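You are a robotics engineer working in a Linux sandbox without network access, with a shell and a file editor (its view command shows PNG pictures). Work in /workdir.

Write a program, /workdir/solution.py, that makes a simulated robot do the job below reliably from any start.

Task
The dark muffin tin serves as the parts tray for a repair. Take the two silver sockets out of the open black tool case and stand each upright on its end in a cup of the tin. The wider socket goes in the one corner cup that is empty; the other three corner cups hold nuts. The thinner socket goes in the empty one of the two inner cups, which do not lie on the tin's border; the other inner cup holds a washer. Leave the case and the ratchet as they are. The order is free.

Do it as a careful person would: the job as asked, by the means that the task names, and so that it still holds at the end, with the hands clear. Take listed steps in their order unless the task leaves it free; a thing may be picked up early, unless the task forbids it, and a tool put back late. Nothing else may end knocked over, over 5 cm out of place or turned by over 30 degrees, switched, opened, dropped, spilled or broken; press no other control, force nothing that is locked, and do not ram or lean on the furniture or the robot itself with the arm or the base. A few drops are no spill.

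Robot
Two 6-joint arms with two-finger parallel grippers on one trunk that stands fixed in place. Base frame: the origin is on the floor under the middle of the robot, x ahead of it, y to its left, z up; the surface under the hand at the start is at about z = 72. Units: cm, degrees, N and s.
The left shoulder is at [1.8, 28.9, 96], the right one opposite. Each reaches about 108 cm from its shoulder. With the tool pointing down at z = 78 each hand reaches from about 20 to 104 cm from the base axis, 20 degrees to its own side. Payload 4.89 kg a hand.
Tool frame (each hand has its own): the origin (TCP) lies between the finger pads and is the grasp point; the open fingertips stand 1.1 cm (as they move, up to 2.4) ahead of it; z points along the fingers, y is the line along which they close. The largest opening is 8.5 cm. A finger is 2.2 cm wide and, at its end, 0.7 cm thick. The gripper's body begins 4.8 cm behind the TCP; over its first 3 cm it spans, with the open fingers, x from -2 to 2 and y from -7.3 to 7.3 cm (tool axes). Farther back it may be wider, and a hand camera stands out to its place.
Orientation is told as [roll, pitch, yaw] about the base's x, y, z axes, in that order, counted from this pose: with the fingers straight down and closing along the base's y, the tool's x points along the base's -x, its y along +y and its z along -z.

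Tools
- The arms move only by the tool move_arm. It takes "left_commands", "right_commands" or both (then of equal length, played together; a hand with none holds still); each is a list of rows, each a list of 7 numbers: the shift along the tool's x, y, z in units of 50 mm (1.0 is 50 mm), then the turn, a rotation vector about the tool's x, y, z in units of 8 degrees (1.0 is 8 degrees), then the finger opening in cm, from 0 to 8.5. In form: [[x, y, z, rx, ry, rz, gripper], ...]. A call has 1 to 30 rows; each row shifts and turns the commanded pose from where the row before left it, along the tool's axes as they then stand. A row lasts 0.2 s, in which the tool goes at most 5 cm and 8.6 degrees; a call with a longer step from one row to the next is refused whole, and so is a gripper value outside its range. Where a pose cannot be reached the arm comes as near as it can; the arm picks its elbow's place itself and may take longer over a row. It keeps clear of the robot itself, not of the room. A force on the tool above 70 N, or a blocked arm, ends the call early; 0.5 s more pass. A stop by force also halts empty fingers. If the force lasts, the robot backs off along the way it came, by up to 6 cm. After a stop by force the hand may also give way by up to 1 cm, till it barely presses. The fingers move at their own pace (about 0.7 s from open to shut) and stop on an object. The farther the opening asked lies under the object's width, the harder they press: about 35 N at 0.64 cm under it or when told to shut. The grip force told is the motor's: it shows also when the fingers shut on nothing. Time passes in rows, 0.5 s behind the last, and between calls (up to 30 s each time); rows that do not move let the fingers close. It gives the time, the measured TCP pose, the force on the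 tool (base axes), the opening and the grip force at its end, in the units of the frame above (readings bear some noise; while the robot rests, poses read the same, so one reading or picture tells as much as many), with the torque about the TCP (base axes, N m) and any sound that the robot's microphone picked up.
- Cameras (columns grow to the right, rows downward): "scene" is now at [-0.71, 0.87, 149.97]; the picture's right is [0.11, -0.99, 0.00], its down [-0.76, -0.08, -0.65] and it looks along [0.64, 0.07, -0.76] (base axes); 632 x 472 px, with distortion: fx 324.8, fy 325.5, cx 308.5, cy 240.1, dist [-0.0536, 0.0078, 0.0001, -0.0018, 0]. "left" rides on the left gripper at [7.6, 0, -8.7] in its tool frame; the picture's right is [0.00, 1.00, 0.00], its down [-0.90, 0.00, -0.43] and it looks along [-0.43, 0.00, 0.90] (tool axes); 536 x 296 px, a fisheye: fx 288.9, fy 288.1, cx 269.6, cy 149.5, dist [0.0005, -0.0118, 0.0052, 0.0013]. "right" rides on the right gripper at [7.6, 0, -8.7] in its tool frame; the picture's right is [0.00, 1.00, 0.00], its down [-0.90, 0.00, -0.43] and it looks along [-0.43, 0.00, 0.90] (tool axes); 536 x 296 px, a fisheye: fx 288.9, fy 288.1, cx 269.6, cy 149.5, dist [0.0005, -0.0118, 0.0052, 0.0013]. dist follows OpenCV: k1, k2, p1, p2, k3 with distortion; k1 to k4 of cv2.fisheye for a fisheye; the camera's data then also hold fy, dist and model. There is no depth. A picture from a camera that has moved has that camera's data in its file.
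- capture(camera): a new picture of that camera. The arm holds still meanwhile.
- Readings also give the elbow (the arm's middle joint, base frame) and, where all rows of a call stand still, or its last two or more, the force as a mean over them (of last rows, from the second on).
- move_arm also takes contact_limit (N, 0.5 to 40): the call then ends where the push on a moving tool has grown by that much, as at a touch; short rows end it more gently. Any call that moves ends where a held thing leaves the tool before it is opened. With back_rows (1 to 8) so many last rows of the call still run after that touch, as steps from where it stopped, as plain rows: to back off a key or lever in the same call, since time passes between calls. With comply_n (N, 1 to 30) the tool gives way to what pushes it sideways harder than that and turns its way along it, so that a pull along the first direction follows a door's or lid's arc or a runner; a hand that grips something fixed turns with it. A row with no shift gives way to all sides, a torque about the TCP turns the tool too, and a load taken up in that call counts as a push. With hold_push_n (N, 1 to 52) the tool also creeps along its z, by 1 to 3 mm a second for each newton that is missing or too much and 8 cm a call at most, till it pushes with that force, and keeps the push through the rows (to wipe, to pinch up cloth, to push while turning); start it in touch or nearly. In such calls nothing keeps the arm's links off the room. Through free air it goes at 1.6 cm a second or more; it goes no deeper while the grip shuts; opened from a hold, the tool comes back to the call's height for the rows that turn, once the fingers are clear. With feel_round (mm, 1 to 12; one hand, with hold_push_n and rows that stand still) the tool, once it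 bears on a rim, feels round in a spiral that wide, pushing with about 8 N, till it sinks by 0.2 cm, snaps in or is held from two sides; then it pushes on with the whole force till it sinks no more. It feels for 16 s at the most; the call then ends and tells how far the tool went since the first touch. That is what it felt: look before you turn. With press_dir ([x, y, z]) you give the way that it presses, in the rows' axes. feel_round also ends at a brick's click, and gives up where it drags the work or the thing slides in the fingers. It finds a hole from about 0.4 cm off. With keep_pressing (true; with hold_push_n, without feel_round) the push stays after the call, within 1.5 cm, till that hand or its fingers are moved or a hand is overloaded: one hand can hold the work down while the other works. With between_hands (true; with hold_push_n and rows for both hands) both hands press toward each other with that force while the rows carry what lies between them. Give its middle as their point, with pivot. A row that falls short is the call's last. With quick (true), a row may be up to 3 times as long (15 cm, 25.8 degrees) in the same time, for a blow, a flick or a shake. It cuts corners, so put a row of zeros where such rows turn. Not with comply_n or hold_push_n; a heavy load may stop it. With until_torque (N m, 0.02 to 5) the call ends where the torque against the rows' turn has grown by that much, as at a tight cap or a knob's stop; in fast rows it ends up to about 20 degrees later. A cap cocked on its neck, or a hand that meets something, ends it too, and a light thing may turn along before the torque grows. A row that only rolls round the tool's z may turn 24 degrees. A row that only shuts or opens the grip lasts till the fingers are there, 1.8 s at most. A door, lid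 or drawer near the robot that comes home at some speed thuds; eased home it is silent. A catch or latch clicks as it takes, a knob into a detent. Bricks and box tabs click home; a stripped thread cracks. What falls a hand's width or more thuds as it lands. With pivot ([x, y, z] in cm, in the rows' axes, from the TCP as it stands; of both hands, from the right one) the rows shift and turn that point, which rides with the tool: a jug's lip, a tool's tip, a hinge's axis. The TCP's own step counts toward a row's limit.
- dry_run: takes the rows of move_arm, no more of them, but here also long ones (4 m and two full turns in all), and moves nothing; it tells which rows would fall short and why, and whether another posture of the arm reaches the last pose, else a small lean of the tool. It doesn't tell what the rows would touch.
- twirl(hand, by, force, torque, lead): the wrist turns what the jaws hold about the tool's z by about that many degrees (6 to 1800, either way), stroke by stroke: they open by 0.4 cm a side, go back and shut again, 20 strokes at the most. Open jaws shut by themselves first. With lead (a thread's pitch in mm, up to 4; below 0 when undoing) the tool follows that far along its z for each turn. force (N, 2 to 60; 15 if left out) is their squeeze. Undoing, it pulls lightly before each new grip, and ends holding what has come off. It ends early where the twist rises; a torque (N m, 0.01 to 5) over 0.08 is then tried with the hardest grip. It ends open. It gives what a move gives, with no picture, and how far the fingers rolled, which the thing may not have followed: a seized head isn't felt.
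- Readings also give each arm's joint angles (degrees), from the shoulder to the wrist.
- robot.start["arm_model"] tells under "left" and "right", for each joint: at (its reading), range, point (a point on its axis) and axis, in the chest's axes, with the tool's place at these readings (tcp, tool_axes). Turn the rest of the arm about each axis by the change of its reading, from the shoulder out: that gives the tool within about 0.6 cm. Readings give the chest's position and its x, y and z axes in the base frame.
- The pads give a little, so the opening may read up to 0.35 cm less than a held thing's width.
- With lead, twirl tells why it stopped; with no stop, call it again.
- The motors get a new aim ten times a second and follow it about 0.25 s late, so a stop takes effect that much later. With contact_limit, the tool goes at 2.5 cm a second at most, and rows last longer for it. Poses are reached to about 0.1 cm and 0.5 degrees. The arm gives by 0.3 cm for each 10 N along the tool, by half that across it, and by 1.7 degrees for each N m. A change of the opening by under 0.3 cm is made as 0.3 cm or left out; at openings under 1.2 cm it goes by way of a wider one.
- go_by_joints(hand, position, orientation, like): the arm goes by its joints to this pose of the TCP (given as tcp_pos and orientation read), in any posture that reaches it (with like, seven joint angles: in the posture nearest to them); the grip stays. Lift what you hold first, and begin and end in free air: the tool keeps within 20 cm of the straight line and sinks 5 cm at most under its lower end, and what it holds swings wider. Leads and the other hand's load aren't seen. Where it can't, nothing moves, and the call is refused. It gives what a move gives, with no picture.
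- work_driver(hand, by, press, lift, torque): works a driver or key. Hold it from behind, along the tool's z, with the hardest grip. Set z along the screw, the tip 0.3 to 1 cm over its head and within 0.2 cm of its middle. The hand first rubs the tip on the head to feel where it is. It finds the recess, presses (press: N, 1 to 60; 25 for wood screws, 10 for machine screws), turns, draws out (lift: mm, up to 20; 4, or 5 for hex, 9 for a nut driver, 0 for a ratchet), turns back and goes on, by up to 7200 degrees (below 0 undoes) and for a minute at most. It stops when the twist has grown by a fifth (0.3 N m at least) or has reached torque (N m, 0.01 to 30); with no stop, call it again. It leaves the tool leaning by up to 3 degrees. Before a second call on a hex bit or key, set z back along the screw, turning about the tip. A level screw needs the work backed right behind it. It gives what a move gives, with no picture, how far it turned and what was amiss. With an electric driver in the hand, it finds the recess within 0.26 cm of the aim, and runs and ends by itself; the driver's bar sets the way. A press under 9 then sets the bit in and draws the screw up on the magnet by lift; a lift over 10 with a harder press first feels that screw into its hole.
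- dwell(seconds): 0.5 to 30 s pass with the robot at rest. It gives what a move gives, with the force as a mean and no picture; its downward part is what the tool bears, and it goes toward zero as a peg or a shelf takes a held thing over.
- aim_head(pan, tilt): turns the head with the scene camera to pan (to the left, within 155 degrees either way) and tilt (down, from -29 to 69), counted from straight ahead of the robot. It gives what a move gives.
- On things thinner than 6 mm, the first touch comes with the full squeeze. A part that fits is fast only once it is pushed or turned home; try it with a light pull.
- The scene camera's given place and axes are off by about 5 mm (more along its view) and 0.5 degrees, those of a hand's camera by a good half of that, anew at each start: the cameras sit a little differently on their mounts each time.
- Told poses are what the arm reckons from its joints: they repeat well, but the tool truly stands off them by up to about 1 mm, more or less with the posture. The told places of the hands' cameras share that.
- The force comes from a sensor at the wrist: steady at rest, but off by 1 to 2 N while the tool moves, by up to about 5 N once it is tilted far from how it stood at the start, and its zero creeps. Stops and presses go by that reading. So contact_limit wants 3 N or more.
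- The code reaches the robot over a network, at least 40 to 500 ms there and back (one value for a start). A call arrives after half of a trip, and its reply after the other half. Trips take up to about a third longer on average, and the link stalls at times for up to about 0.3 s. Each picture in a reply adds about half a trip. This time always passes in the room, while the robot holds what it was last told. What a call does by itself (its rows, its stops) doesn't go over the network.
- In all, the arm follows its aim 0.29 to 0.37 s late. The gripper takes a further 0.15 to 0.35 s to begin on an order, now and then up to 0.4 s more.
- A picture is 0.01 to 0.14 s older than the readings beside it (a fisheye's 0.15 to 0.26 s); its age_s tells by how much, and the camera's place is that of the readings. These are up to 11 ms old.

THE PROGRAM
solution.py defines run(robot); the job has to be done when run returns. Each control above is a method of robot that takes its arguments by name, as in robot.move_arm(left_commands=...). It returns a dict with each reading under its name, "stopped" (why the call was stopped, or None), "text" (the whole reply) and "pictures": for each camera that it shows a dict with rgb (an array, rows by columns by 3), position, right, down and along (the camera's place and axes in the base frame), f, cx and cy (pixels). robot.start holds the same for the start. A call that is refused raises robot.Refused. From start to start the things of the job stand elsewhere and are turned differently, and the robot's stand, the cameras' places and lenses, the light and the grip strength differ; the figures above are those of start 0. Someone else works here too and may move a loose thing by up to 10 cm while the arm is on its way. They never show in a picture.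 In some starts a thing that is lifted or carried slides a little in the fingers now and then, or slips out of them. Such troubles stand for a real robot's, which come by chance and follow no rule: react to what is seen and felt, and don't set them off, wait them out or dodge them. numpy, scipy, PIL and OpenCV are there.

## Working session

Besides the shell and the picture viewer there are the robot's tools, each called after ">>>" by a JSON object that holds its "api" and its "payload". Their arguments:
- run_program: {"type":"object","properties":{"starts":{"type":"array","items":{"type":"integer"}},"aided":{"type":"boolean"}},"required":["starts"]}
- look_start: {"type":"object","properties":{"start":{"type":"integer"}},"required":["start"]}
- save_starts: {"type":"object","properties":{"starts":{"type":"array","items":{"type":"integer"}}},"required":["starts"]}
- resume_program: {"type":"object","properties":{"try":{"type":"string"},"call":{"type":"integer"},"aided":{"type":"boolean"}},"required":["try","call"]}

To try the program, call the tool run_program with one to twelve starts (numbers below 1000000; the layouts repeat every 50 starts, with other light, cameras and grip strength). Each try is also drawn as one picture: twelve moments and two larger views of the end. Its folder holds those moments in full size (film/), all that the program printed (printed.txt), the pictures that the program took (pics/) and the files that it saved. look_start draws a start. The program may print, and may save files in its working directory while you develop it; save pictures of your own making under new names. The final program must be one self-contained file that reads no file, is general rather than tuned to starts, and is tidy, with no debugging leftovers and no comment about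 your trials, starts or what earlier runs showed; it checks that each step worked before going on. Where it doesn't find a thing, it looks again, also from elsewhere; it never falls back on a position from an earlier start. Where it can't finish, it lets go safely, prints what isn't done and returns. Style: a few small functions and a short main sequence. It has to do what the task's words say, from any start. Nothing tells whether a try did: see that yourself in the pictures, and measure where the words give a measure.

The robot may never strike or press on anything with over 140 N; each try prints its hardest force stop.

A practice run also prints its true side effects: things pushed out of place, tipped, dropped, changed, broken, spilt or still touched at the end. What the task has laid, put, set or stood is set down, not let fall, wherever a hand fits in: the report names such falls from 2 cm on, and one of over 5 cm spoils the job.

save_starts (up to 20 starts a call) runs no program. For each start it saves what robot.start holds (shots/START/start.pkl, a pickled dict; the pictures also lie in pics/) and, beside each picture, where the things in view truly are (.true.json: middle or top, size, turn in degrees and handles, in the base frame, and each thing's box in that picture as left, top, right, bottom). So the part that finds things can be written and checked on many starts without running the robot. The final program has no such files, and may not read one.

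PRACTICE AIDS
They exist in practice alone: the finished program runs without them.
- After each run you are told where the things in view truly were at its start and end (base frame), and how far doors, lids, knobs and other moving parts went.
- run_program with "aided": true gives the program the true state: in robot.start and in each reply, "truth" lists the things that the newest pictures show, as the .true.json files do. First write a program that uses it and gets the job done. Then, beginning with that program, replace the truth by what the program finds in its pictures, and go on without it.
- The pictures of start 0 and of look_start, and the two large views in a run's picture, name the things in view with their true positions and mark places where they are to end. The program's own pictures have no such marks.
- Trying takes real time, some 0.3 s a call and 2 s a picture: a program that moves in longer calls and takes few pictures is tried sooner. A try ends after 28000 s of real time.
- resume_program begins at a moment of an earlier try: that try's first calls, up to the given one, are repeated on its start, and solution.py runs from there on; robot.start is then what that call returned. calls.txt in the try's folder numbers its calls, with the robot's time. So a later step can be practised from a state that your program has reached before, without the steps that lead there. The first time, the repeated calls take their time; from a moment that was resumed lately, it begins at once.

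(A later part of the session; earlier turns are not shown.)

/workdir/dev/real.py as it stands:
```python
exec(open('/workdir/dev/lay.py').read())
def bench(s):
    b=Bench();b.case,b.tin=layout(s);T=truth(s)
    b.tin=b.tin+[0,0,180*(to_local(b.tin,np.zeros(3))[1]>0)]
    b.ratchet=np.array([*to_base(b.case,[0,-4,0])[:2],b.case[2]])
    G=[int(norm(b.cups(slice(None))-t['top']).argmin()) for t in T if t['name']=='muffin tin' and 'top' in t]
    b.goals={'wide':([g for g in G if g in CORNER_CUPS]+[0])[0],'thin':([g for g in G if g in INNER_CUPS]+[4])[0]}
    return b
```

```bash
cd /workdir && sed -n 420,800p solution.py
```

```text
# ---------------------------------------------------------------- pictures

class View:
    """A picture that can be read at points of the base frame."""

    def __init__(self, picture, shift=0):
        self.picture = picture
        self.position = np.array(picture["position"]) + shift
        self.axes = np.array([picture[axis] for axis in ("right", "down", "along")])
        red, green, blue = cv2.split(cv2.GaussianBlur(np.float32(picture["rgb"]), (0, 0), 0.6) + 8)
        light, warmth = np.log((red + green + blue) / 3), np.log(red / blue)
        self.layers = {"light": light, "white": np.log(blue),
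                       "black": np.clip(np.minimum(0.55 - warmth, 4.7 - light) / 0.3, -1, 1)}

    def pixels(self, points):
        lens = self.picture
        x, y, z = np.moveaxis((points - self.position) @ self.axes.T, -1, 0)
        k, r = [*lens.get("dist", []), 0, 0, 0, 0, 0], np.hypot(x, y) + 1e-9
        if lens.get("model") == "fisheye":
            angle = np.arctan2(r, z)
            scale = angle * np.polyval([k[3], k[2], k[1], k[0], 1], angle ** 2) / r
            u, v = x * scale, y * scale
        else:
            x, y, r = np.array([x, y, r]) / np.maximum(z, r / 2)
            scale = np.polyval([k[4], k[1], k[0], 1], r ** 2) + 2 * k[2] * y + 2 * k[3] * x
            u, v = x * scale + k[3] * r ** 2, y * scale + k[2] * r ** 2
        return lens["f"] * u + lens["cx"], lens.get("fy", lens["f"]) * v + lens["cy"]

    def at(self, points, layer="light"):
        """The layer's values at the points; NaN where they are not in the picture."""
        return ndimage.map_coordinates(self.layers[layer], self.pixels(points)[::-1], order=1, cval=np.nan)

    def blank_out(self, corners):
        """Take what lies behind a convex thing for unseen."""
        hull = cv2.convexHull(np.int32(np.stack(self.pixels(corners), -1)))
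        for layer in self.layers.values():
            cv2.fillConvexPoly(layer, hull, np.nan)


def grid(*ranges):
    """All combinations of the ranges' values, one to a row."""
    return np.stack(np.meshgrid(*ranges, indexing="ij"), -1).reshape(-1, len(ranges)) * 1.0


def climb(score, guess, spans, rounds=6, count=5):
    """The best-scoring values and their score, found on ever finer grids around a guess."""
    offsets = grid(*[np.linspace(-span, span, count) for span in spans])
    for scale in 0.5 ** np.arange(rounds):
        trials = guess + scale * offsets
        scores = score(trials)
        guess = trials[scores.argmax()]
    return guess, scores.max()


def contrast(bright, dark, scale):
    """From -1 to 1, how far the first values exceed the second; 0 where either is unseen."""
    return np.nan_to_num(np.tanh((bright - dark) / scale))


def mount_error(picture, pose):
    """How far a hand's camera sits off its told place, from the pale edges of the open fingers."""
    view, axes = View(picture), tool_axes(pose)
    edges = np.vstack([grid(1.1, (4.37, 5), np.linspace(-2.4, -0.4, 6)), grid(1.1, np.linspace(4.5, 4.85, 6), -2.67)])
    inward = np.repeat([[0, 1, 0], [0, -1, 0], [0, 0, 1.5]], 6, 0)

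    def light(shifts, depth):
        points = np.vstack([(edges + depth * inward) * [1, side, 1] for side in (-1, 1)])
        return view.at(pose[:3] + (points - shifts[:, None]) @ axes)

    def fit(shifts):
        return sum(contrast(light(shifts, depth), light(shifts, -depth), 0.8).mean(-1) for depth in (0.03, 0.12))

    shift, quality = climb(fit, np.zeros(3), [0.8, 0.6, 1.1], 5, 13)
    return shift if quality > 0.9 else np.zeros(3)


def hand_view(picture, pose, gap, error):
    """A hand camera's view with its place corrected and the fingers blanked out."""
    axes, half, tip = tool_axes(pose), gap / 2, 2.55 - 1.3 * (gap / 8.5) ** 3
    view = View(picture, error @ axes)
    pad = np.vstack([grid((-1.3, 1.2), (half - 0.1, half + 1), tip), grid((-1.3, 1.2), (half - 0.1, half + 1.8), -4)])
    links = grid((-2, 1.6), (half - 0.3, half + 4.2), (tip - 4.2, -8))
    for part, side in product((pad, links), (-1, 1)):
        view.blank_out(pose[:3] + part * [1, side, 1] @ axes)
    return view


# ---------------------------------------------------------------- finding the case and the tin

def circle(radius, count=16):
    angles = np.linspace(0, 2 * np.pi, count, endpoint=False)
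    return radius * np.stack([np.cos(angles), np.sin(angles), 0 * angles], -1)


def disc(radius):
    return np.vstack([circle(share * radius, round(40 * share)) for share in np.linspace(0.1, 1, 7)])


def outline(half, z):
    """Points along the sides of a level rectangle."""
    along = np.linspace(-0.88, 0.88, 9)
    return at_height(np.vstack([grid(along, (-1, 1)), grid((-1, 1), along)]) * half, z)


def peaks(rating):
    """The flat indices of a map's local maxima, the highest first."""
    found = np.flatnonzero(rating == ndimage.maximum_filter(rating, 9))
    return found[np.argsort(-rating.flat[found])]


def search(parts, centre, reach, step):
    """The few places around a centre where a pattern fits best.

    Each part of the pattern is a function that rates points, with its points at one height.
    """
    side, yaws = np.arange(-reach, reach, step), np.arange(-180, 180, 4)
    area = centre[:2] + grid(side, side)
    maps = [np.float32(rate(at_height(area, points[0, 2]))).reshape(len(side), -1) / len(points)
            for rate, points in parts]
    totals = np.array([sum(np.roll(rating, -shift, (0, 1)) for rating, (_, points) in zip(maps, parts)
                           for shift in np.rint(points @ turned(yaw)[:2].T / step).astype(int)) for yaw in yaws])
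    return np.column_stack([area, yaws[totals.argmax(0).flat]])[peaks(totals.max(0))[:5]]


def blackness(views, points):
    return np.nan_to_num([view.at(points, "black") for view in views])


def cup_likeness(views, centres, width, count):
    outer, inner = (centres[..., None, :] + circle(CUP_RADIUS + way * width, count) for way in (1, -1))
    return np.max([contrast(view.at(outer), view.at(inner), 0.2).mean(-1) for view in views], 0)


def fit_tin(views, guess):
    """The tin's place, from the rims of its cups, and how well they fit."""
    def fit(places):
        return cup_likeness(views, to_base(places, at_height(CUPS, TIN_RIM)), width, 32).mean(-1)

    for width in (0.4, 0.15):
        guess, quality = climb(fit, guess, np.array([3, 3, 8]) * width, 4)
    return guess, quality


def find_tin(views, centre, reach):
    """The tin's place, with its y pointing away from the robot, and how well it fits."""
    cups = (lambda centres: cup_likeness(views, centres, 0.45, 12), at_height(CUPS, TIN_RIM))
    place = search([cups], centre, reach, 0.5)[0]
    return fit_tin(views, place + [0, 0, 180 * (to_local(place, np.zeros(3))[1] > 0)])


def on_lid(points):
    """Points given across, up and through the lid, in the case's frame."""
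    return Rotation.from_euler("x", 90 - LID_LEAN, degrees=True).apply(points) + LID_CENTRE


def case_edges(grown):
    return np.vstack([outline(CASE_HALF + grown, CASE_RIM + grown), outline(CASE_HALF + grown, TABLE - grown)]
                     + [on_lid(outline(CASE_HALF + grown, way * (1.25 + grown))) for way in (-1, 1)])


def fit_case(views, guess):
    """The case's place, from its black edges against the room, and how well they fit."""
    def fit(places):
        inside, outside = (blackness(views, to_base(places, case_edges(way * width - 0.1))) for way in (-1, 1))
        return (inside - outside).mean((0, 2))

    for width in (0.8, 0.25):
        guess, quality = climb(fit, guess, np.array([2, 2, 6]) * width, 4)
    return guess, quality


def find_case(views, centre, reach, tin):
    """The case's place, from its black tray and lid, and how well it fits."""
    def solid(points):
        on_tin = within(tin, TIN_HALF, points) & (points[:, 2] <= CASE_RIM)
        seen = blackness(views, points)
        return np.where(on_tin, -1, (seen.mean(0) + seen.min(0)) / 2)

    lid = [(lambda points: solid(points) / 2, on_lid(grid(np.linspace(-16, 16, 9), up, 0))) for up in (-8, 10)]
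    around = (lambda points: -blackness(views, points).min(0), outline(CASE_HALF + 1.5, CASE_RIM))
    places = search(lid + [(solid, outline(CASE_HALF - 1.5, CASE_RIM)), around], centre, reach, 1)
    return max((fit_case(views, place) for place in places), key=itemgetter(1))


def find_ratchet(views, case):
    """The ratchet's place: bright cap, collar, neck and head in a line on the case's black floor."""
    def black(points):
        darker = [contrast(level + 0.55, view.at(points), 0.3) for view, level in zip(views, levels)]
        return np.where(within(case, CASE_HALF, points), np.mean(darker, 0), 1)

    def fit(places):
        return black(to_base(places, dark)).mean(-1) - black(to_base(places, bright)).mean(-1)

    floor = to_base(case, grid(np.linspace(-14, 14, 9), np.linspace(-9, 9, 7), CASE_FLOOR))
    levels = [np.nanmedian(np.append(view.at(floor), 0)) for view in views]
    bright = grid((-9.4, -8.8, -8.2, -1.3, -0.5, 0.3, 1.5, 3, 4.5, 6, 7, 9.5), (-0.4, 0.4), CASE_FLOOR + 2)
    dark = at_height(np.vstack([grid((-10.8, -7.2, -6.4, -3.4, -2.6, 10.8), (-0.4, 0.4)),
                                grid((-9, -5, 0), (-1.9, 1.9)), grid((1.7, 4, 6), (-1.3, 1.3))]), CASE_FLOOR + 2)
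    guesses = search([(lambda points: -black(points), bright), (black, dark)], case, 24, 0.4)
    return climb(fit, guesses[0], (0.5, 0.5, 4), 3)


# ---------------------------------------------------------------- finding the sockets

def all_round(contrasts):
    """A rating of an outline that is high only if none of its parts is missing."""
    return (contrasts.mean(-1) + contrasts.min(-1)) / 2


def fit_standing(view, name, spot):
    """How well a standing socket fits near a spot on the ground, by the evenly bright rim of its top.

    A part of the rim may mirror something dark, so half a rim around a black bore counts too.
    """
    def rating(edge, uneven):
        return all_round(edge.reshape(*edge.shape[:-1], -1, 3).mean(-1)) - 1.5 * np.nan_to_num(uneven, nan=1)

    def fit(centres):
        tops = at_height(centres, spot[2] + LENGTH)[:, None]
        bore, rim, inside, outside, around = (view.at(tops + circle(share * RADIUS[name], 24), "white")
                                              for share in (0.55, 0.82, 0.92, 1.08, 1.22))
        edge = 0.7 * contrast(rim, around, 0.5) + 0.3 * contrast(inside, outside, 0.4)
        uneven = rim.std(-1) + np.maximum((bore - rim).mean(-1), 0)
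        by_halves = rating(np.minimum(edge, contrast(rim, bore, 0.7))[:, halves], rim[:, halves].std(-1))
        return np.maximum(rating(edge, uneven), 0.65 * by_halves.max(-1))

    halves = (np.arange(0, 24, 2)[:, None] + np.arange(12)) % 24
    centre, quality = climb(fit, spot[:2], (1, 1), 3, 15)
    hollow = view.at(at_height(centre, spot[2] + LENGTH) + disc(0.8 * RADIUS[name]), "white").std() > 0.2
    return quality, Socket(name, at_height(centre, spot[2] + LENGTH / 2), UPRIGHT if hollow else INVERTED)


def fit_lying(view, name, spot, share=1):
    """How well a lying socket fits near a spot on the ground, by a bright band along this share of its back."""
    radius = RADIUS[name]

    def fit(places):
        def white(along=np.linspace(-1.1, 1.1, 5), across=np.linspace(-0.45, 0.45, 4)):
            points = grid(along, across, 1.7) * [share, radius, radius] + [0, 0, spot[2]]
            return view.at(to_base(places, points), "white").reshape(len(places), len(along), -1)

        band = white()
        ends = contrast(band[:, ::4], white(along=(-1.6, 1.6)), 0.6).mean(2)
        sides = contrast(band.mean(2, keepdims=True), white(across=(-1.1, 1.1)), 0.6).mean(1)
        return all_round(np.hstack([ends, sides])) - np.nan_to_num(band.std(1), nan=1).mean(1)

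    places = grid(*spot[:2, None] + np.linspace(-0.8, 0.8, 7), range(0, 180, 12))
    (*centre, yaw), quality = climb(fit, places[fit(places).argmax()], (0.2, 0.2, 8), 3)
    return quality, Socket(name, at_height(centre, spot[2] + radius), LYING, yaw)


def bright_spots(view, centre, reach, height, known):
    """The spots over a ground's height where something small shines beside the known things, the brightest first."""
    side = np.arange(-reach, reach, 0.25)
    area = at_height(centre[:2] + grid(side, side), height + 2.2)
    white = np.nan_to_num(view.at(area, "white"), nan=3)
    white[room(known, area) < 0.1] = np.percentile(white, 40)
    filled = ndimage.grey_closing(white.reshape(len(side), -1), 7)
    shine = ndimage.gaussian_filter(filled - ndimage.grey_opening(filled, 14), 2.5)
    return [area[peak] for peak in peaks(shine) if shine.flat[peak] > 0.15]


def fit_socket(view, name, spot, by_wall):
    """How well the named socket fits near a spot on the ground, and how it stands or lies there.

    One that points at a wall, or leans on it, mirrors the wall and so looks shorter.
    """
    standing = max((fit_standing(view, kind, spot) for kind in RADIUS), key=first)
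    lying = max((fit_lying(view, name, spot, share) for share in ((1, 0.75) if by_wall else (1,))), key=first)
    quality, socket = standing if standing[0] > 0.7 * lying[0] else lying
    return quality * (socket.name == name), socket


def facing(socket, way):
    """The lying socket with its yaw toward that end which points more or less this way."""
    return socket._replace(yaw=socket.yaw + 180 * ((way @ turned(socket.yaw))[0] < 0))


def shows_bore(view, socket):
    """Whether the end of a lying socket to which its yaw points has a dark hole."""
    face = disc(RADIUS[socket.name])[:, ::-1]
    faces = face[face[:, 2] < 0.2 * RADIUS[socket.name]] + grid(LENGTH / 2 + np.linspace(-0.2, 0.2, 5), 0, 0)[:, None]
    dark, light = np.percentile(view.at(socket.centre + faces @ turned(socket.yaw).T, "white"), (12, 70), axis=1)
    return (light - dark).min() > 0.43


def holds_metal(view, cup):
    return np.ptp(np.percentile(view.at(at_height(cup, CUP_FLOOR + 0.6) + disc(2), "white"), (30, 90))) > 0.85


# ---------------------------------------------------------------- what is known of the table

class Setback(Exception):
    """A step did not work out; the things have to be looked at anew."""


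class Bench:
    """Where the things were last seen, each socket's cup, the transfers tried and the sightings that deceived."""

    def __init__(self):
        self.case = self.tin = self.ratchet = None
        self.sockets, self.goals, self.tried, self.mistaken = {}, {}, [], []

    def cups(self, numbers):
        """Where the middle of a socket is that stands in each of these cups."""
        return to_base(self.tin, at_height(CUPS[numbers], CUP_FLOOR + LENGTH / 2))

    def small_parts(self):
        """Where the nuts and the washer lie."""
        filled = [cup for cup in CORNER_CUPS + INNER_CUPS if cup not in self.goals.values()]
        return at_height(self.cups(filled), CUP_FLOOR + 0.6)

    def missing(self):
        return [name for name in RADIUS if name not in self.sockets]

    def is_home(self, name):
        socket = self.sockets.get(name)
        return bool(socket) and socket.posture == UPRIGHT and norm(socket.centre - self.cups(self.goals[name])) < 1.7

    def tools(self, but):
        """The ratchet and the sockets, but for a named one, as obstacles."""
        sockets = [box(np.zeros(3), socket.centre, (1, 1, 1.3)) for name, socket in self.sockets.items() if name != but]
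        return sockets if self.ratchet is None else sockets + [ratchet_obstacle(self.ratchet)]

    def obstacles(self, but=None):
        """All known things but a named one, and the table behind the tin, where things may be stacked."""
        if self.case is None:
            return []
        behind_tin = box(self.tin, (0, 29.5, TABLE), (19, 13, 12))
        tin = [] if but == "tin" else [tin_obstacle(self.tin)]
        return [*case_obstacles(self.case), *tin, behind_tin, *self.tools(but)]

    def cup_around(self, socket):
        """The middle, at the socket's height, of the cup that it is in, or None."""
        cup = min(at_height(self.cups(slice(None)), socket.centre[2]), key=lambda cup: norm(cup - socket.centre))
        return cup if norm(cup - socket.centre) < 2.5 else None

    def is_under_tin(self, socket):
        near = within(self.tin, TIN_HALF + 1.5, socket.centre)
        return near and socket.centre[2] < TIN_RIM and self.cup_around(socket) is None

    def aim_for(self, socket):
        """Within a cup the fingers only fit in the middle, and gather the socket there."""
        cup = self.cup_around(socket)
        return socket if cup is None else socket._replace(centre=cup)

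    def plan(self, socket):
        """The socket's next transfer."""
        cup, obstacles = self.cups(self.goals[socket.name]), self.obstacles(socket.name)
        rests = to_base(self.case, grid(np.linspace(-13.5, 13.5, 7), (-8, -4, 0, 4), CASE_FLOOR + LENGTH / 2))
        rests = rests[room(obstacles, rests) > 2.2]
        transfer = min(plan_transfer(self.aim_for(socket), cup, rests, obstacles, self.tried),
                       plan_drag(socket, obstacles, self.tried), key=first)
        if transfer.cost == np.inf or room(obstacles, cup) < 2.2:
            raise Setback(f"no hand can bring the {socket.name} socket to its cup")
        return transfer

    def plan_uncovering(self, point):
        """The drag that takes the tin, by a spare cup, a little farther from a point."""
        local = to_local(self.tin, point)[:2]
        axis = np.argmax(np.abs(local) - TIN_HALF)
        away = -np.sign(local[axis]) * turned(self.tin[2])[:, axis]
        return min((drag for floor in at_height(self.cups(END_CUPS), CUP_FLOOR)
                    for drag in drags(floor + away / 2, 0, DRAG_LENGTH * away, self.obstacles("tin"), [])), key=first)

    def lookouts(self):
        """Where to search, and from what height: the case and the tin, around them, and the case from close by."""
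        halves = [to_base(place, [x, 0, CASE_RIM]) for place in (self.case, self.tin) for x in (-9, 9)]
        around = at_height((self.case + self.tin) / 2, CASE_RIM) + circle(28, 6)
        nooks = to_base(self.case, grid((-13, 0, 13), (8, -8), CASE_RIM))
        return [*product([*halves, *around], [MIDDLE]), *product(nooks, [LOW])]

    def is_other_thing(self, view, socket):
        """Whether what looks like this socket is some other known thing, or lies behind one."""
        sight = view.position - socket.centre - [0, 0, 1]

        def hides(points):
            return (norm(np.cross(np.reshape(points, (-1, 3)) - view.position, sight)) < 1.5 * norm(sight)).any()

        others = ([other for other in self.sockets.values() if other.name != socket.name]
```

```bash
cd /workdir && sed -n 800,1162p solution.py; cat dev/t54.py
```

```text
        others = ([other for other in self.sockets.values() if other.name != socket.name]
                  + [other for other in self.mistaken if other.name == socket.name])
        return (ratchet_obstacle(self.ratchet)(socket.centre) < 0.3
                or not room(self.obstacles(socket.name), view.position - np.linspace(0, 0.85 * sight, 30)).all()
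                or hides([other.centre + [0, 0, 1] for other in others])
                or socket.posture != LYING and hides(self.small_parts()))

    def candidates(self, view, name, centre, reach, least):
        """What looks like the named socket around a centre, the likeliest first; glare on the table may deceive."""
        found = []
        for height in (CUP_FLOOR, TIN_RIM):
            for spot in bright_spots(view, centre, reach, height, self.tools(name)):
                spot = at_height(spot, ground(self.case, self.tin, name, spot))
                if abs(spot[2] - height) < 1:
                    in_bare_cup = spot[2] == CUP_FLOOR and norm(self.small_parts() - spot).min() > CUP_RADIUS
                    by_wall = in_bare_cup or room(case_obstacles(self.case), spot) < 2.2
                    quality, socket = fit_socket(view, name, spot, by_wall)
                    found.append((quality - 0.17 * (spot[2] == TABLE), socket))
        found.sort(key=lambda fit: 0.2 * (fit[1].posture == LYING) - fit[0])
        return [socket for quality, socket in found if quality > least and not self.is_other_thing(view, socket)]

    def recognise(self, view, name, centre):
        """Note and give the socket as a close view shows it, at or around where it should be; else None."""
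        self.sockets.pop(name, None)
        found = self.candidates(view, name, centre, 16, 0.45)
        found.sort(key=lambda socket: socket.posture == LYING and norm(socket.centre - centre) > 2)
        return self.sockets.setdefault(name, found[0]) if found else None

    def swap_names(self):
        """Take lying sockets, which look alike, for one another."""
        if all(known.posture == LYING for known in self.sockets.values()):
            self.sockets = {OTHER[name]: known._replace(name=OTHER[name]) for name, known in self.sockets.items()}

    def check_names(self, view, centre):
        """A lying socket is misnamed if the view shows one of that name standing elsewhere."""
        if any(seen.posture != LYING and norm(seen.centre - known.centre) > 2
               for known in self.sockets.values() for seen in self.candidates(view, known.name, centre, 22, 0.55)):
            self.swap_names()

    def refute(self, socket):
        """Note that what looked like this socket does not feel like it."""
        self.mistaken.append(socket)
        self.swap_names()


# ---------------------------------------------------------------- moving

class Hand:
    """One arm with its gripper and camera."""

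    def __init__(self, robot, name):
        self.robot, self.name = robot, name
        self.readings = robot.start
        self.opening = min(self.read("finger_gap"), WIDE_OPEN)
        self.mount_error = mount_error(robot.start["pictures"][name], self.pose)
        self.parking = PARKING * [1, SIDES[name], 1, 1, SIDES[name]]

    def read(self, what):
        return np.array(self.readings[f"{self.name}_{what}"], float)

    @property
    def pose(self):
        return unwound(self.name, np.append(self.read("tcp_pos"), self.read("orientation")[1:]))

    def send(self, rows, **options):
        """Play the rows; gives why they were stopped, or None."""
        commands = [[*map(float, row), float(self.opening)] for row in rows]
        self.readings = self.robot.move_arm(**{f"{self.name}_commands": commands}, **options)
        return self.readings["stopped"]

    def rows_through(self, poses):
        lean = Rotation.from_euler("xyz", self.read("orientation"), degrees=True)
        position, axes = self.pose[:3], lean.apply(np.diag([-1.0, 1.0, -1.0]))
        for pose, next_axes in zip(poses, tool_axes(poses)):
            turn = Rotation.from_matrix(axes @ next_axes.T).as_rotvec(degrees=True)
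            yield [*axes @ (pose[:3] - position) / 5, *turn / 8]
            position, axes = pose[:3], next_axes

    def follow(self, corners, step=3.5, **options):
        """Go in straight lines through the poses; gives why it did not get there, or None."""
        corners = np.vstack([self.pose, unwound(self.name, np.array(corners))])
        poses = np.vstack([steps_between(a, b, step) for a, b in zip(corners, corners[1:])])
        for part in np.split(poses, range(28, len(poses), 28)):
            stopped = self.send([*self.rows_through(part), STILL, STILL], **options)
            if stopped or norm((self.pose - part[-1])[:3]) > 1.5:
                return stopped or "out of reach"
        return None

    def travel(self, goal, obstacles, step=3.5):
        way = plan_route(self.name, self.pose, goal, obstacles, max(self.opening, 3.5))
        hindrance = "no free way" if way is None else self.follow(way, step)
        if hindrance:
            raise Setback(f"the {self.name} hand did not arrive ({hindrance})")

    def grip(self, opening):
        self.opening = opening
        self.send([STILL])

    def release(self):
        self.grip(max(self.opening + SQUEEZE, self.read("finger_gap")) + TIGHT_SLACK)

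    def holds(self):
        return self.read("grip_force") > 5

    def rise(self, base):
        """Go straight up to hover over a pose, also if the socket slips out on the way."""
        if self.follow([raised(base, HOVER)], 1):
            self.follow([raised(base, HOVER)], 1)

    def take(self, pick, width):
        """Come down around a socket, narrowing the fingers where they touch, and lift it; False if it feels wrong."""
        while not self.holds() and self.follow([pick], 0.5, contact_limit=6):
            if self.pose[2] < pick[2] + 0.3 or self.opening < width + TIGHT_SLACK + 0.1:
                break
            self.follow([raised(self.pose, 0.2)])
            self.grip(self.opening - 0.35)
        if self.pose[2] > pick[2] + 1 and not self.holds():
            self.rise(pick)
            raise Setback("the fingers do not get down around the socket")
        self.grip(width - SQUEEZE)
        fits = abs(self.read("finger_gap") - width) < 0.4
        if not fits:
            self.release()
        self.rise(pick)
        return fits

    def set_down(self, put):
        """Lower what is held until it touches, open the fingers and come up."""
        if not self.follow([raised(put, 0.9)], 0.5, contact_limit=4):
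            self.follow([raised(put, -0.5)], 0.15, contact_limit=3)
        self.release()
        self.rise(put)

    def drag(self, start, way, force):
        """Come down on a thing and draw it along under a light press, as far as it goes with this force (N)."""
        if self.follow([raised(start, -1.2)], 0.3, contact_limit=4) and self.pose[2] < start[2] + 1.2:
            self.follow([self.pose + way], 0.3, hold_push_n=5, contact_limit=force)
        self.rise(self.pose)

    def look(self):
        picture = self.robot.capture(camera=self.name)["pictures"][self.name]
        return hand_view(picture, self.pose, self.read("finger_gap"), self.mount_error)


# ---------------------------------------------------------------- looking around

class Scout:
    """Carries the hands' cameras about and keeps the bench up to date."""

    def __init__(self, robot):
        self.robot, self.bench, self.rng = robot, Bench(), np.random.default_rng(0)
        self.tin_is_shifted = False
        self.hands = {name: Hand(robot, name) for name in SIDES}
        robot.aim_head(pan=0, tilt=45)
        for hand in self.hands.values():
            hand.follow([raised(hand.pose, PARKING[2] - hand.pose[2])])

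    def clock(self):
        return max(hand.readings["t"] for hand in self.hands.values())

    def park(self, but=None):
        for hand in self.hands.values():
            if hand.name != but and norm((hand.pose - hand.parking)[:3]) > 2:
                hand.travel(hand.parking, self.bench.obstacles())
                hand.opening = WIDE_OPEN

    def go(self, hand, pose):
        self.park(but=hand.name)
        hand.travel(pose, self.bench.obstacles())

    def look(self, points, poses, names=SIDES):
        """A view of the points, taken by the best of the named hands from the best of the poses."""
        obstacles = self.bench.obstacles()
        cost, pose, name = min(((*plan_look(name, points, poses, obstacles, self.hands[name].opening), name)
                                for name in names), key=first)
        if cost > 2 * BLOCKED:
            raise Setback("there is no place to look from")
        self.go(self.hands[name], pose)
        return self.hands[name].look()

    def look_down(self, points, height):
        """A view of the points from any side, with the TCP at about this height over the table."""
        spread = self.rng.uniform([-0.7, -0.7, 0.88, -15, -100], [0.4, 0.7, 1.12, 35, 100], (800, 5))
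        return self.look(points, spread * [height, height, height, 1, 1] + [*np.mean(points, 0)[:2], TABLE, 0, 0])

    def examine(self, name, centre):
        """The socket, if a close look from any side finds it at or around a centre; else None."""
        self.bench.sockets.pop(name, None)
        return self.bench.recognise(self.look_down([centre + [0, 0, 1]], LOW), name, centre)

    def look_past(self, hand, pose, name, centre):
        """The socket as seen from near the pose in which the hand takes or leaves it, or from elsewhere; else None."""
        poses = pose + self.rng.uniform([-10, -10, 7, -10, -10], [10, 10, 14, 10, 10], (500, 5))
        poses[:, 3] -= pose[3] * self.rng.uniform(0, not 0 <= pose[3] <= 30, 500)
        view = self.look([centre + [0, 0, 1]], poses, [hand.name])
        return self.bench.recognise(view, name, centre) or self.examine(name, centre)

    def look_along(self, socket):
        """The lying socket with its yaw toward its open end, from a slanting view of one of its ends."""
        turn, slant, far, pitch, yaw = self.rng.uniform([-20, 32, 18, -15, -180], [20, 42, 27, 35, 180], (1500, 5)).T
        turn[::2] += 180
        ways = Rotation.from_euler("yz", np.column_stack([slant, socket.yaw + turn]), degrees=True).apply([0, 0, 1])
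        clear = room(self.bench.obstacles(socket.name), socket.centre + np.linspace(2 * ways, 6 * ways, 9)).min(0)
        poses = poses_at(socket.centre + far[:, None] * ways, CAMERA, pitch, yaw)
        view = self.look([socket.centre], poses[clear >= min(np.median(clear), 1.5)])
        quality, seen = fit_lying(view, socket.name, socket.centre - [0, 0, RADIUS[socket.name]])
        near = facing(seen if quality > 0.6 else socket, view.position - socket.centre)
        return facing(socket, (view.position - socket.centre) * (1 if shows_bore(view, near) else -1))

    def glance(self):
        """Find the tin and the case roughly, with the head and with the hands high over the table."""
        views = [View(self.robot.capture(camera="scene")["pictures"]["scene"])]
        views += [self.look_down(WORK_CENTRE + [-5, 18 * side, 0] + circle(15, 4), HIGH) for side in SIDES.values()]
        self.bench.tin, _ = find_tin(views, WORK_CENTRE, WORK_REACH)
        self.bench.case, _ = find_case(views, WORK_CENTRE, WORK_REACH, self.bench.tin)

    def survey(self):
        """Find the tin, the case and the ratchet exactly, and the empty cups."""
        bench = self.bench
        self.park()
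        if bench.ratchet is None:
            self.glance()
        over_case = [self.look_down(to_base(bench.case, grid(half, (-8, 8), CASE_RIM)), HIGH)
                     for half in ((-15, 1), (-1, 15))]
        over_tin = self.look_down(bench.cups(CORNER_CUPS + INNER_CUPS), HIGH)
        tin, tin_fit = find_tin([over_tin], bench.tin, 40)
        case, case_fit = find_case([*over_case, over_tin], bench.case, 50, tin)
        ratchet, ratchet_fit = find_ratchet(over_case, case)
        if tin_fit < 0.5 or case_fit < 0.17 or ratchet_fit < 1.1:
            bench.ratchet = None
            raise Setback("the tin, the case and the ratchet are not all to be made out")
        bench.tin, bench.case, bench.ratchet = tin, case, ratchet
        bench.goals = bench.goals or {"wide": self.empty_cup(over_tin, CORNER_CUPS),
                                      "thin": self.empty_cup(over_tin, INNER_CUPS)}

    def empty_cup(self, view, cups):
        places = dict(zip(cups, self.bench.cups(cups)))
        bare = [cup for cup in cups if not holds_metal(view, places[cup])]
        if len(bare) != 1:
            bare = [cup for cup in cups if not holds_metal(self.look_down([places[cup]], LOW), places[cup])]
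        if len(bare) != 1:
            raise Setback("it is not clear which cup is empty")
        return bare[0]

    def find_sockets(self):
        """Look for each socket where it was last seen, and then from one lookout after the other."""
        for socket in list(self.bench.sockets.values()):
            self.examine(socket.name, socket.centre)
        for centre, height in self.bench.lookouts():
            if not self.bench.missing():
                return
            with suppress(Setback):
                view = self.look_down(centre + circle(0.3 * height, 4), height)
                self.bench.check_names(view, centre)
                for name in self.bench.missing():
                    guesses = self.bench.candidates(view, name, centre, 22, 0.28)
                    any(self.examine(name, guess.centre) for guess in guesses[:2])
        if self.bench.missing() and self.bench.tried and not self.bench.mistaken:
            self.uncover(self.bench.case)
        self.bench.mistaken.clear()

    def uncover(self, point):
        """Draw the tin a little away from a point, once at most: a socket that falls can roll under its edge."""
        drag = self.bench.plan_uncovering(point)
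        hand = self.hands[drag.hand]
        if drag.cost < np.inf and not self.tin_is_shifted:
            hand.opening = 0
            self.go(hand, raised(drag.pick, HOVER))
            self.tin_is_shifted = True
            hand.drag(drag.pick, drag.put - drag.pick, force=20)
            raise Setback("the tin had to be drawn aside")


# ---------------------------------------------------------------- the job

def approach(scout, hand, socket, transfer):
    """Look once more and come to hover over the socket; gives the pose in which to take it."""
    bench, seen = scout.bench, scout.look_past(hand, transfer.pick, socket.name, socket.centre)
    if seen is None:
        raise Setback(f"the {socket.name} socket is out of sight")
    turn = wrapped(2 * (seen.yaw - socket.yaw)) / 2
    if seen.posture != socket.posture or norm(seen.centre - socket.centre) > 0.8 or abs(turn) > 10:
        raise Setback(f"the {socket.name} socket is not as it was seen before")
    pick = poses_at(bench.aim_for(seen).centre, transfer.spot, transfer.pick[3], transfer.pick[4] + turn)
    opening = transfer.width + SLACK if bench.cup_around(seen) is None else CUP_OPENING
    hand.opening = opening if transfer.width else 0
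    scout.go(hand, raised(pick, HOVER))
    return pick


def aim(hand, put, tin):
    """The put pose, corrected by where the hand sees the tin from just above it."""
    if within(tin, TIN_HALF, put[:3]):
        seen, _ = fit_tin([hand.look()], tin)
        shift = to_base(seen, to_local(tin, put[:3])) - put[:3]
        if norm(shift) > 1:
            raise Setback("the tin has moved")
        put = put + [*shift, 0, 0]
        hand.follow([raised(put, HOVER)])
    return put


def carry(bench, hand, name, pick, put):
    """Set the held socket down in its new place or, failing that, where it came from."""
    if not hand.holds():
        raise Setback(f"the {name} socket has slipped")
    try:
        hand.travel(raised(put, HOVER), bench.obstacles(name), 2)
        hand.set_down(aim(hand, put, bench.tin))
    finally:
        if hand.holds():
            with suppress(Setback):
                hand.travel(raised(pick, HOVER), bench.obstacles(name), 2)
            hand.set_down(raised(hand.pose, pick[2] - hand.pose[2]))


def move_on(scout, socket):
    """Take the socket one transfer on, and see how it has come to rest."""
    if scout.bench.is_under_tin(socket):
        scout.uncover(socket.centre)
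    if socket.posture == LYING:
        socket = scout.look_along(socket)
    transfer = scout.bench.plan(socket)
    hand = scout.hands[transfer.hand]
    scout.bench.tried.append(transfer)
    pick = approach(scout, hand, socket, transfer)
    if not transfer.width:
        hand.drag(pick, transfer.put - transfer.pick, force=10)
    elif hand.take(pick, transfer.width):
        scout.bench.mistaken.clear()
        carry(scout.bench, hand, socket.name, pick, transfer.put)
    else:
        scout.bench.refute(socket)
        raise Setback(f"the {socket.name} socket is not in the fingers")
    scout.look_past(hand, transfer.put, socket.name, transfer.put[:3] + transfer.spot @ tool_axes(transfer.put))


def bring_home(scout, name):
    for _ in range(6):
        if name in scout.bench.sockets and not scout.bench.is_home(name):
            move_on(scout, scout.bench.sockets[name])
    if not scout.bench.is_home(name):
        raise Setback(f"the {name} socket is not seen to stand in its cup")


def run(robot):
    scout, names = Scout(robot), list(RADIUS)
    for _ in range(ROUNDS):
        try:
            scout.survey()
            scout.find_sockets()
            if all(map(scout.bench.is_home, names)) or scout.clock() > TIME_ALLOWED:
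                break
            for name in names:
                bring_home(scout, name)
        except (Setback, robot.Refused) as setback:
            print(f"Looking again: {setback}.")
            names.reverse()
    with suppress(Setback, robot.Refused):
        scout.park()
    for name in RADIUS:
        print(f"The {name} socket stands in its cup." if scout.bench.is_home(name) else
              f"Not done: the {name} socket does not stand in its cup.")
exec(open('/workdir/dev/kept.py').read());exec(open('/workdir/dev/real.py').read())
import multiprocessing as mp
def one(r):
    s=int(r.split('/')[-1].split('start')[-1]);b=bench(s%50);H=[];out=[];rng=np.random.default_rng(s)
    for t,f,v in kept(r):
        if v.position[2]>113:H.append(v);continue
        if len(H) in (3,5):
            e,q=find_ratchet(H[-3:-1],b.case+rng.normal(size=3)*[.2,.2,.2]);out.append((s,*to_local(b.ratchet,at_height(e,0))[:2],wrapped(e[2]-b.ratchet[2]),q))
        H=[]
        if len(out)>(16 if s==212 else 1):break
    return out
if __name__=='__main__':
    rs=['keep/212','keep/163','keep/165','keep/167']+[r for r in sorted(glob.glob('runs/03[167]_*')+glob.glob('runs/027*')) if os.path.exists(r+'/pics/000_left.png') and '212' not in r]
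    R=np.array(sum(mp.Pool(2).map(one,rs,1),[]));np.set_printoptions(precision=2,suppress=True)
    for m in (R[:,0]==212,R[:,0]!=212):print(m.sum(),'min',R[m,1:].min(0),'max',R[m,1:].max(0),'mean',R[m,1:].mean(0),'sd',R[m,1:].std(0),np.sort(R[m,4])[:4])
```

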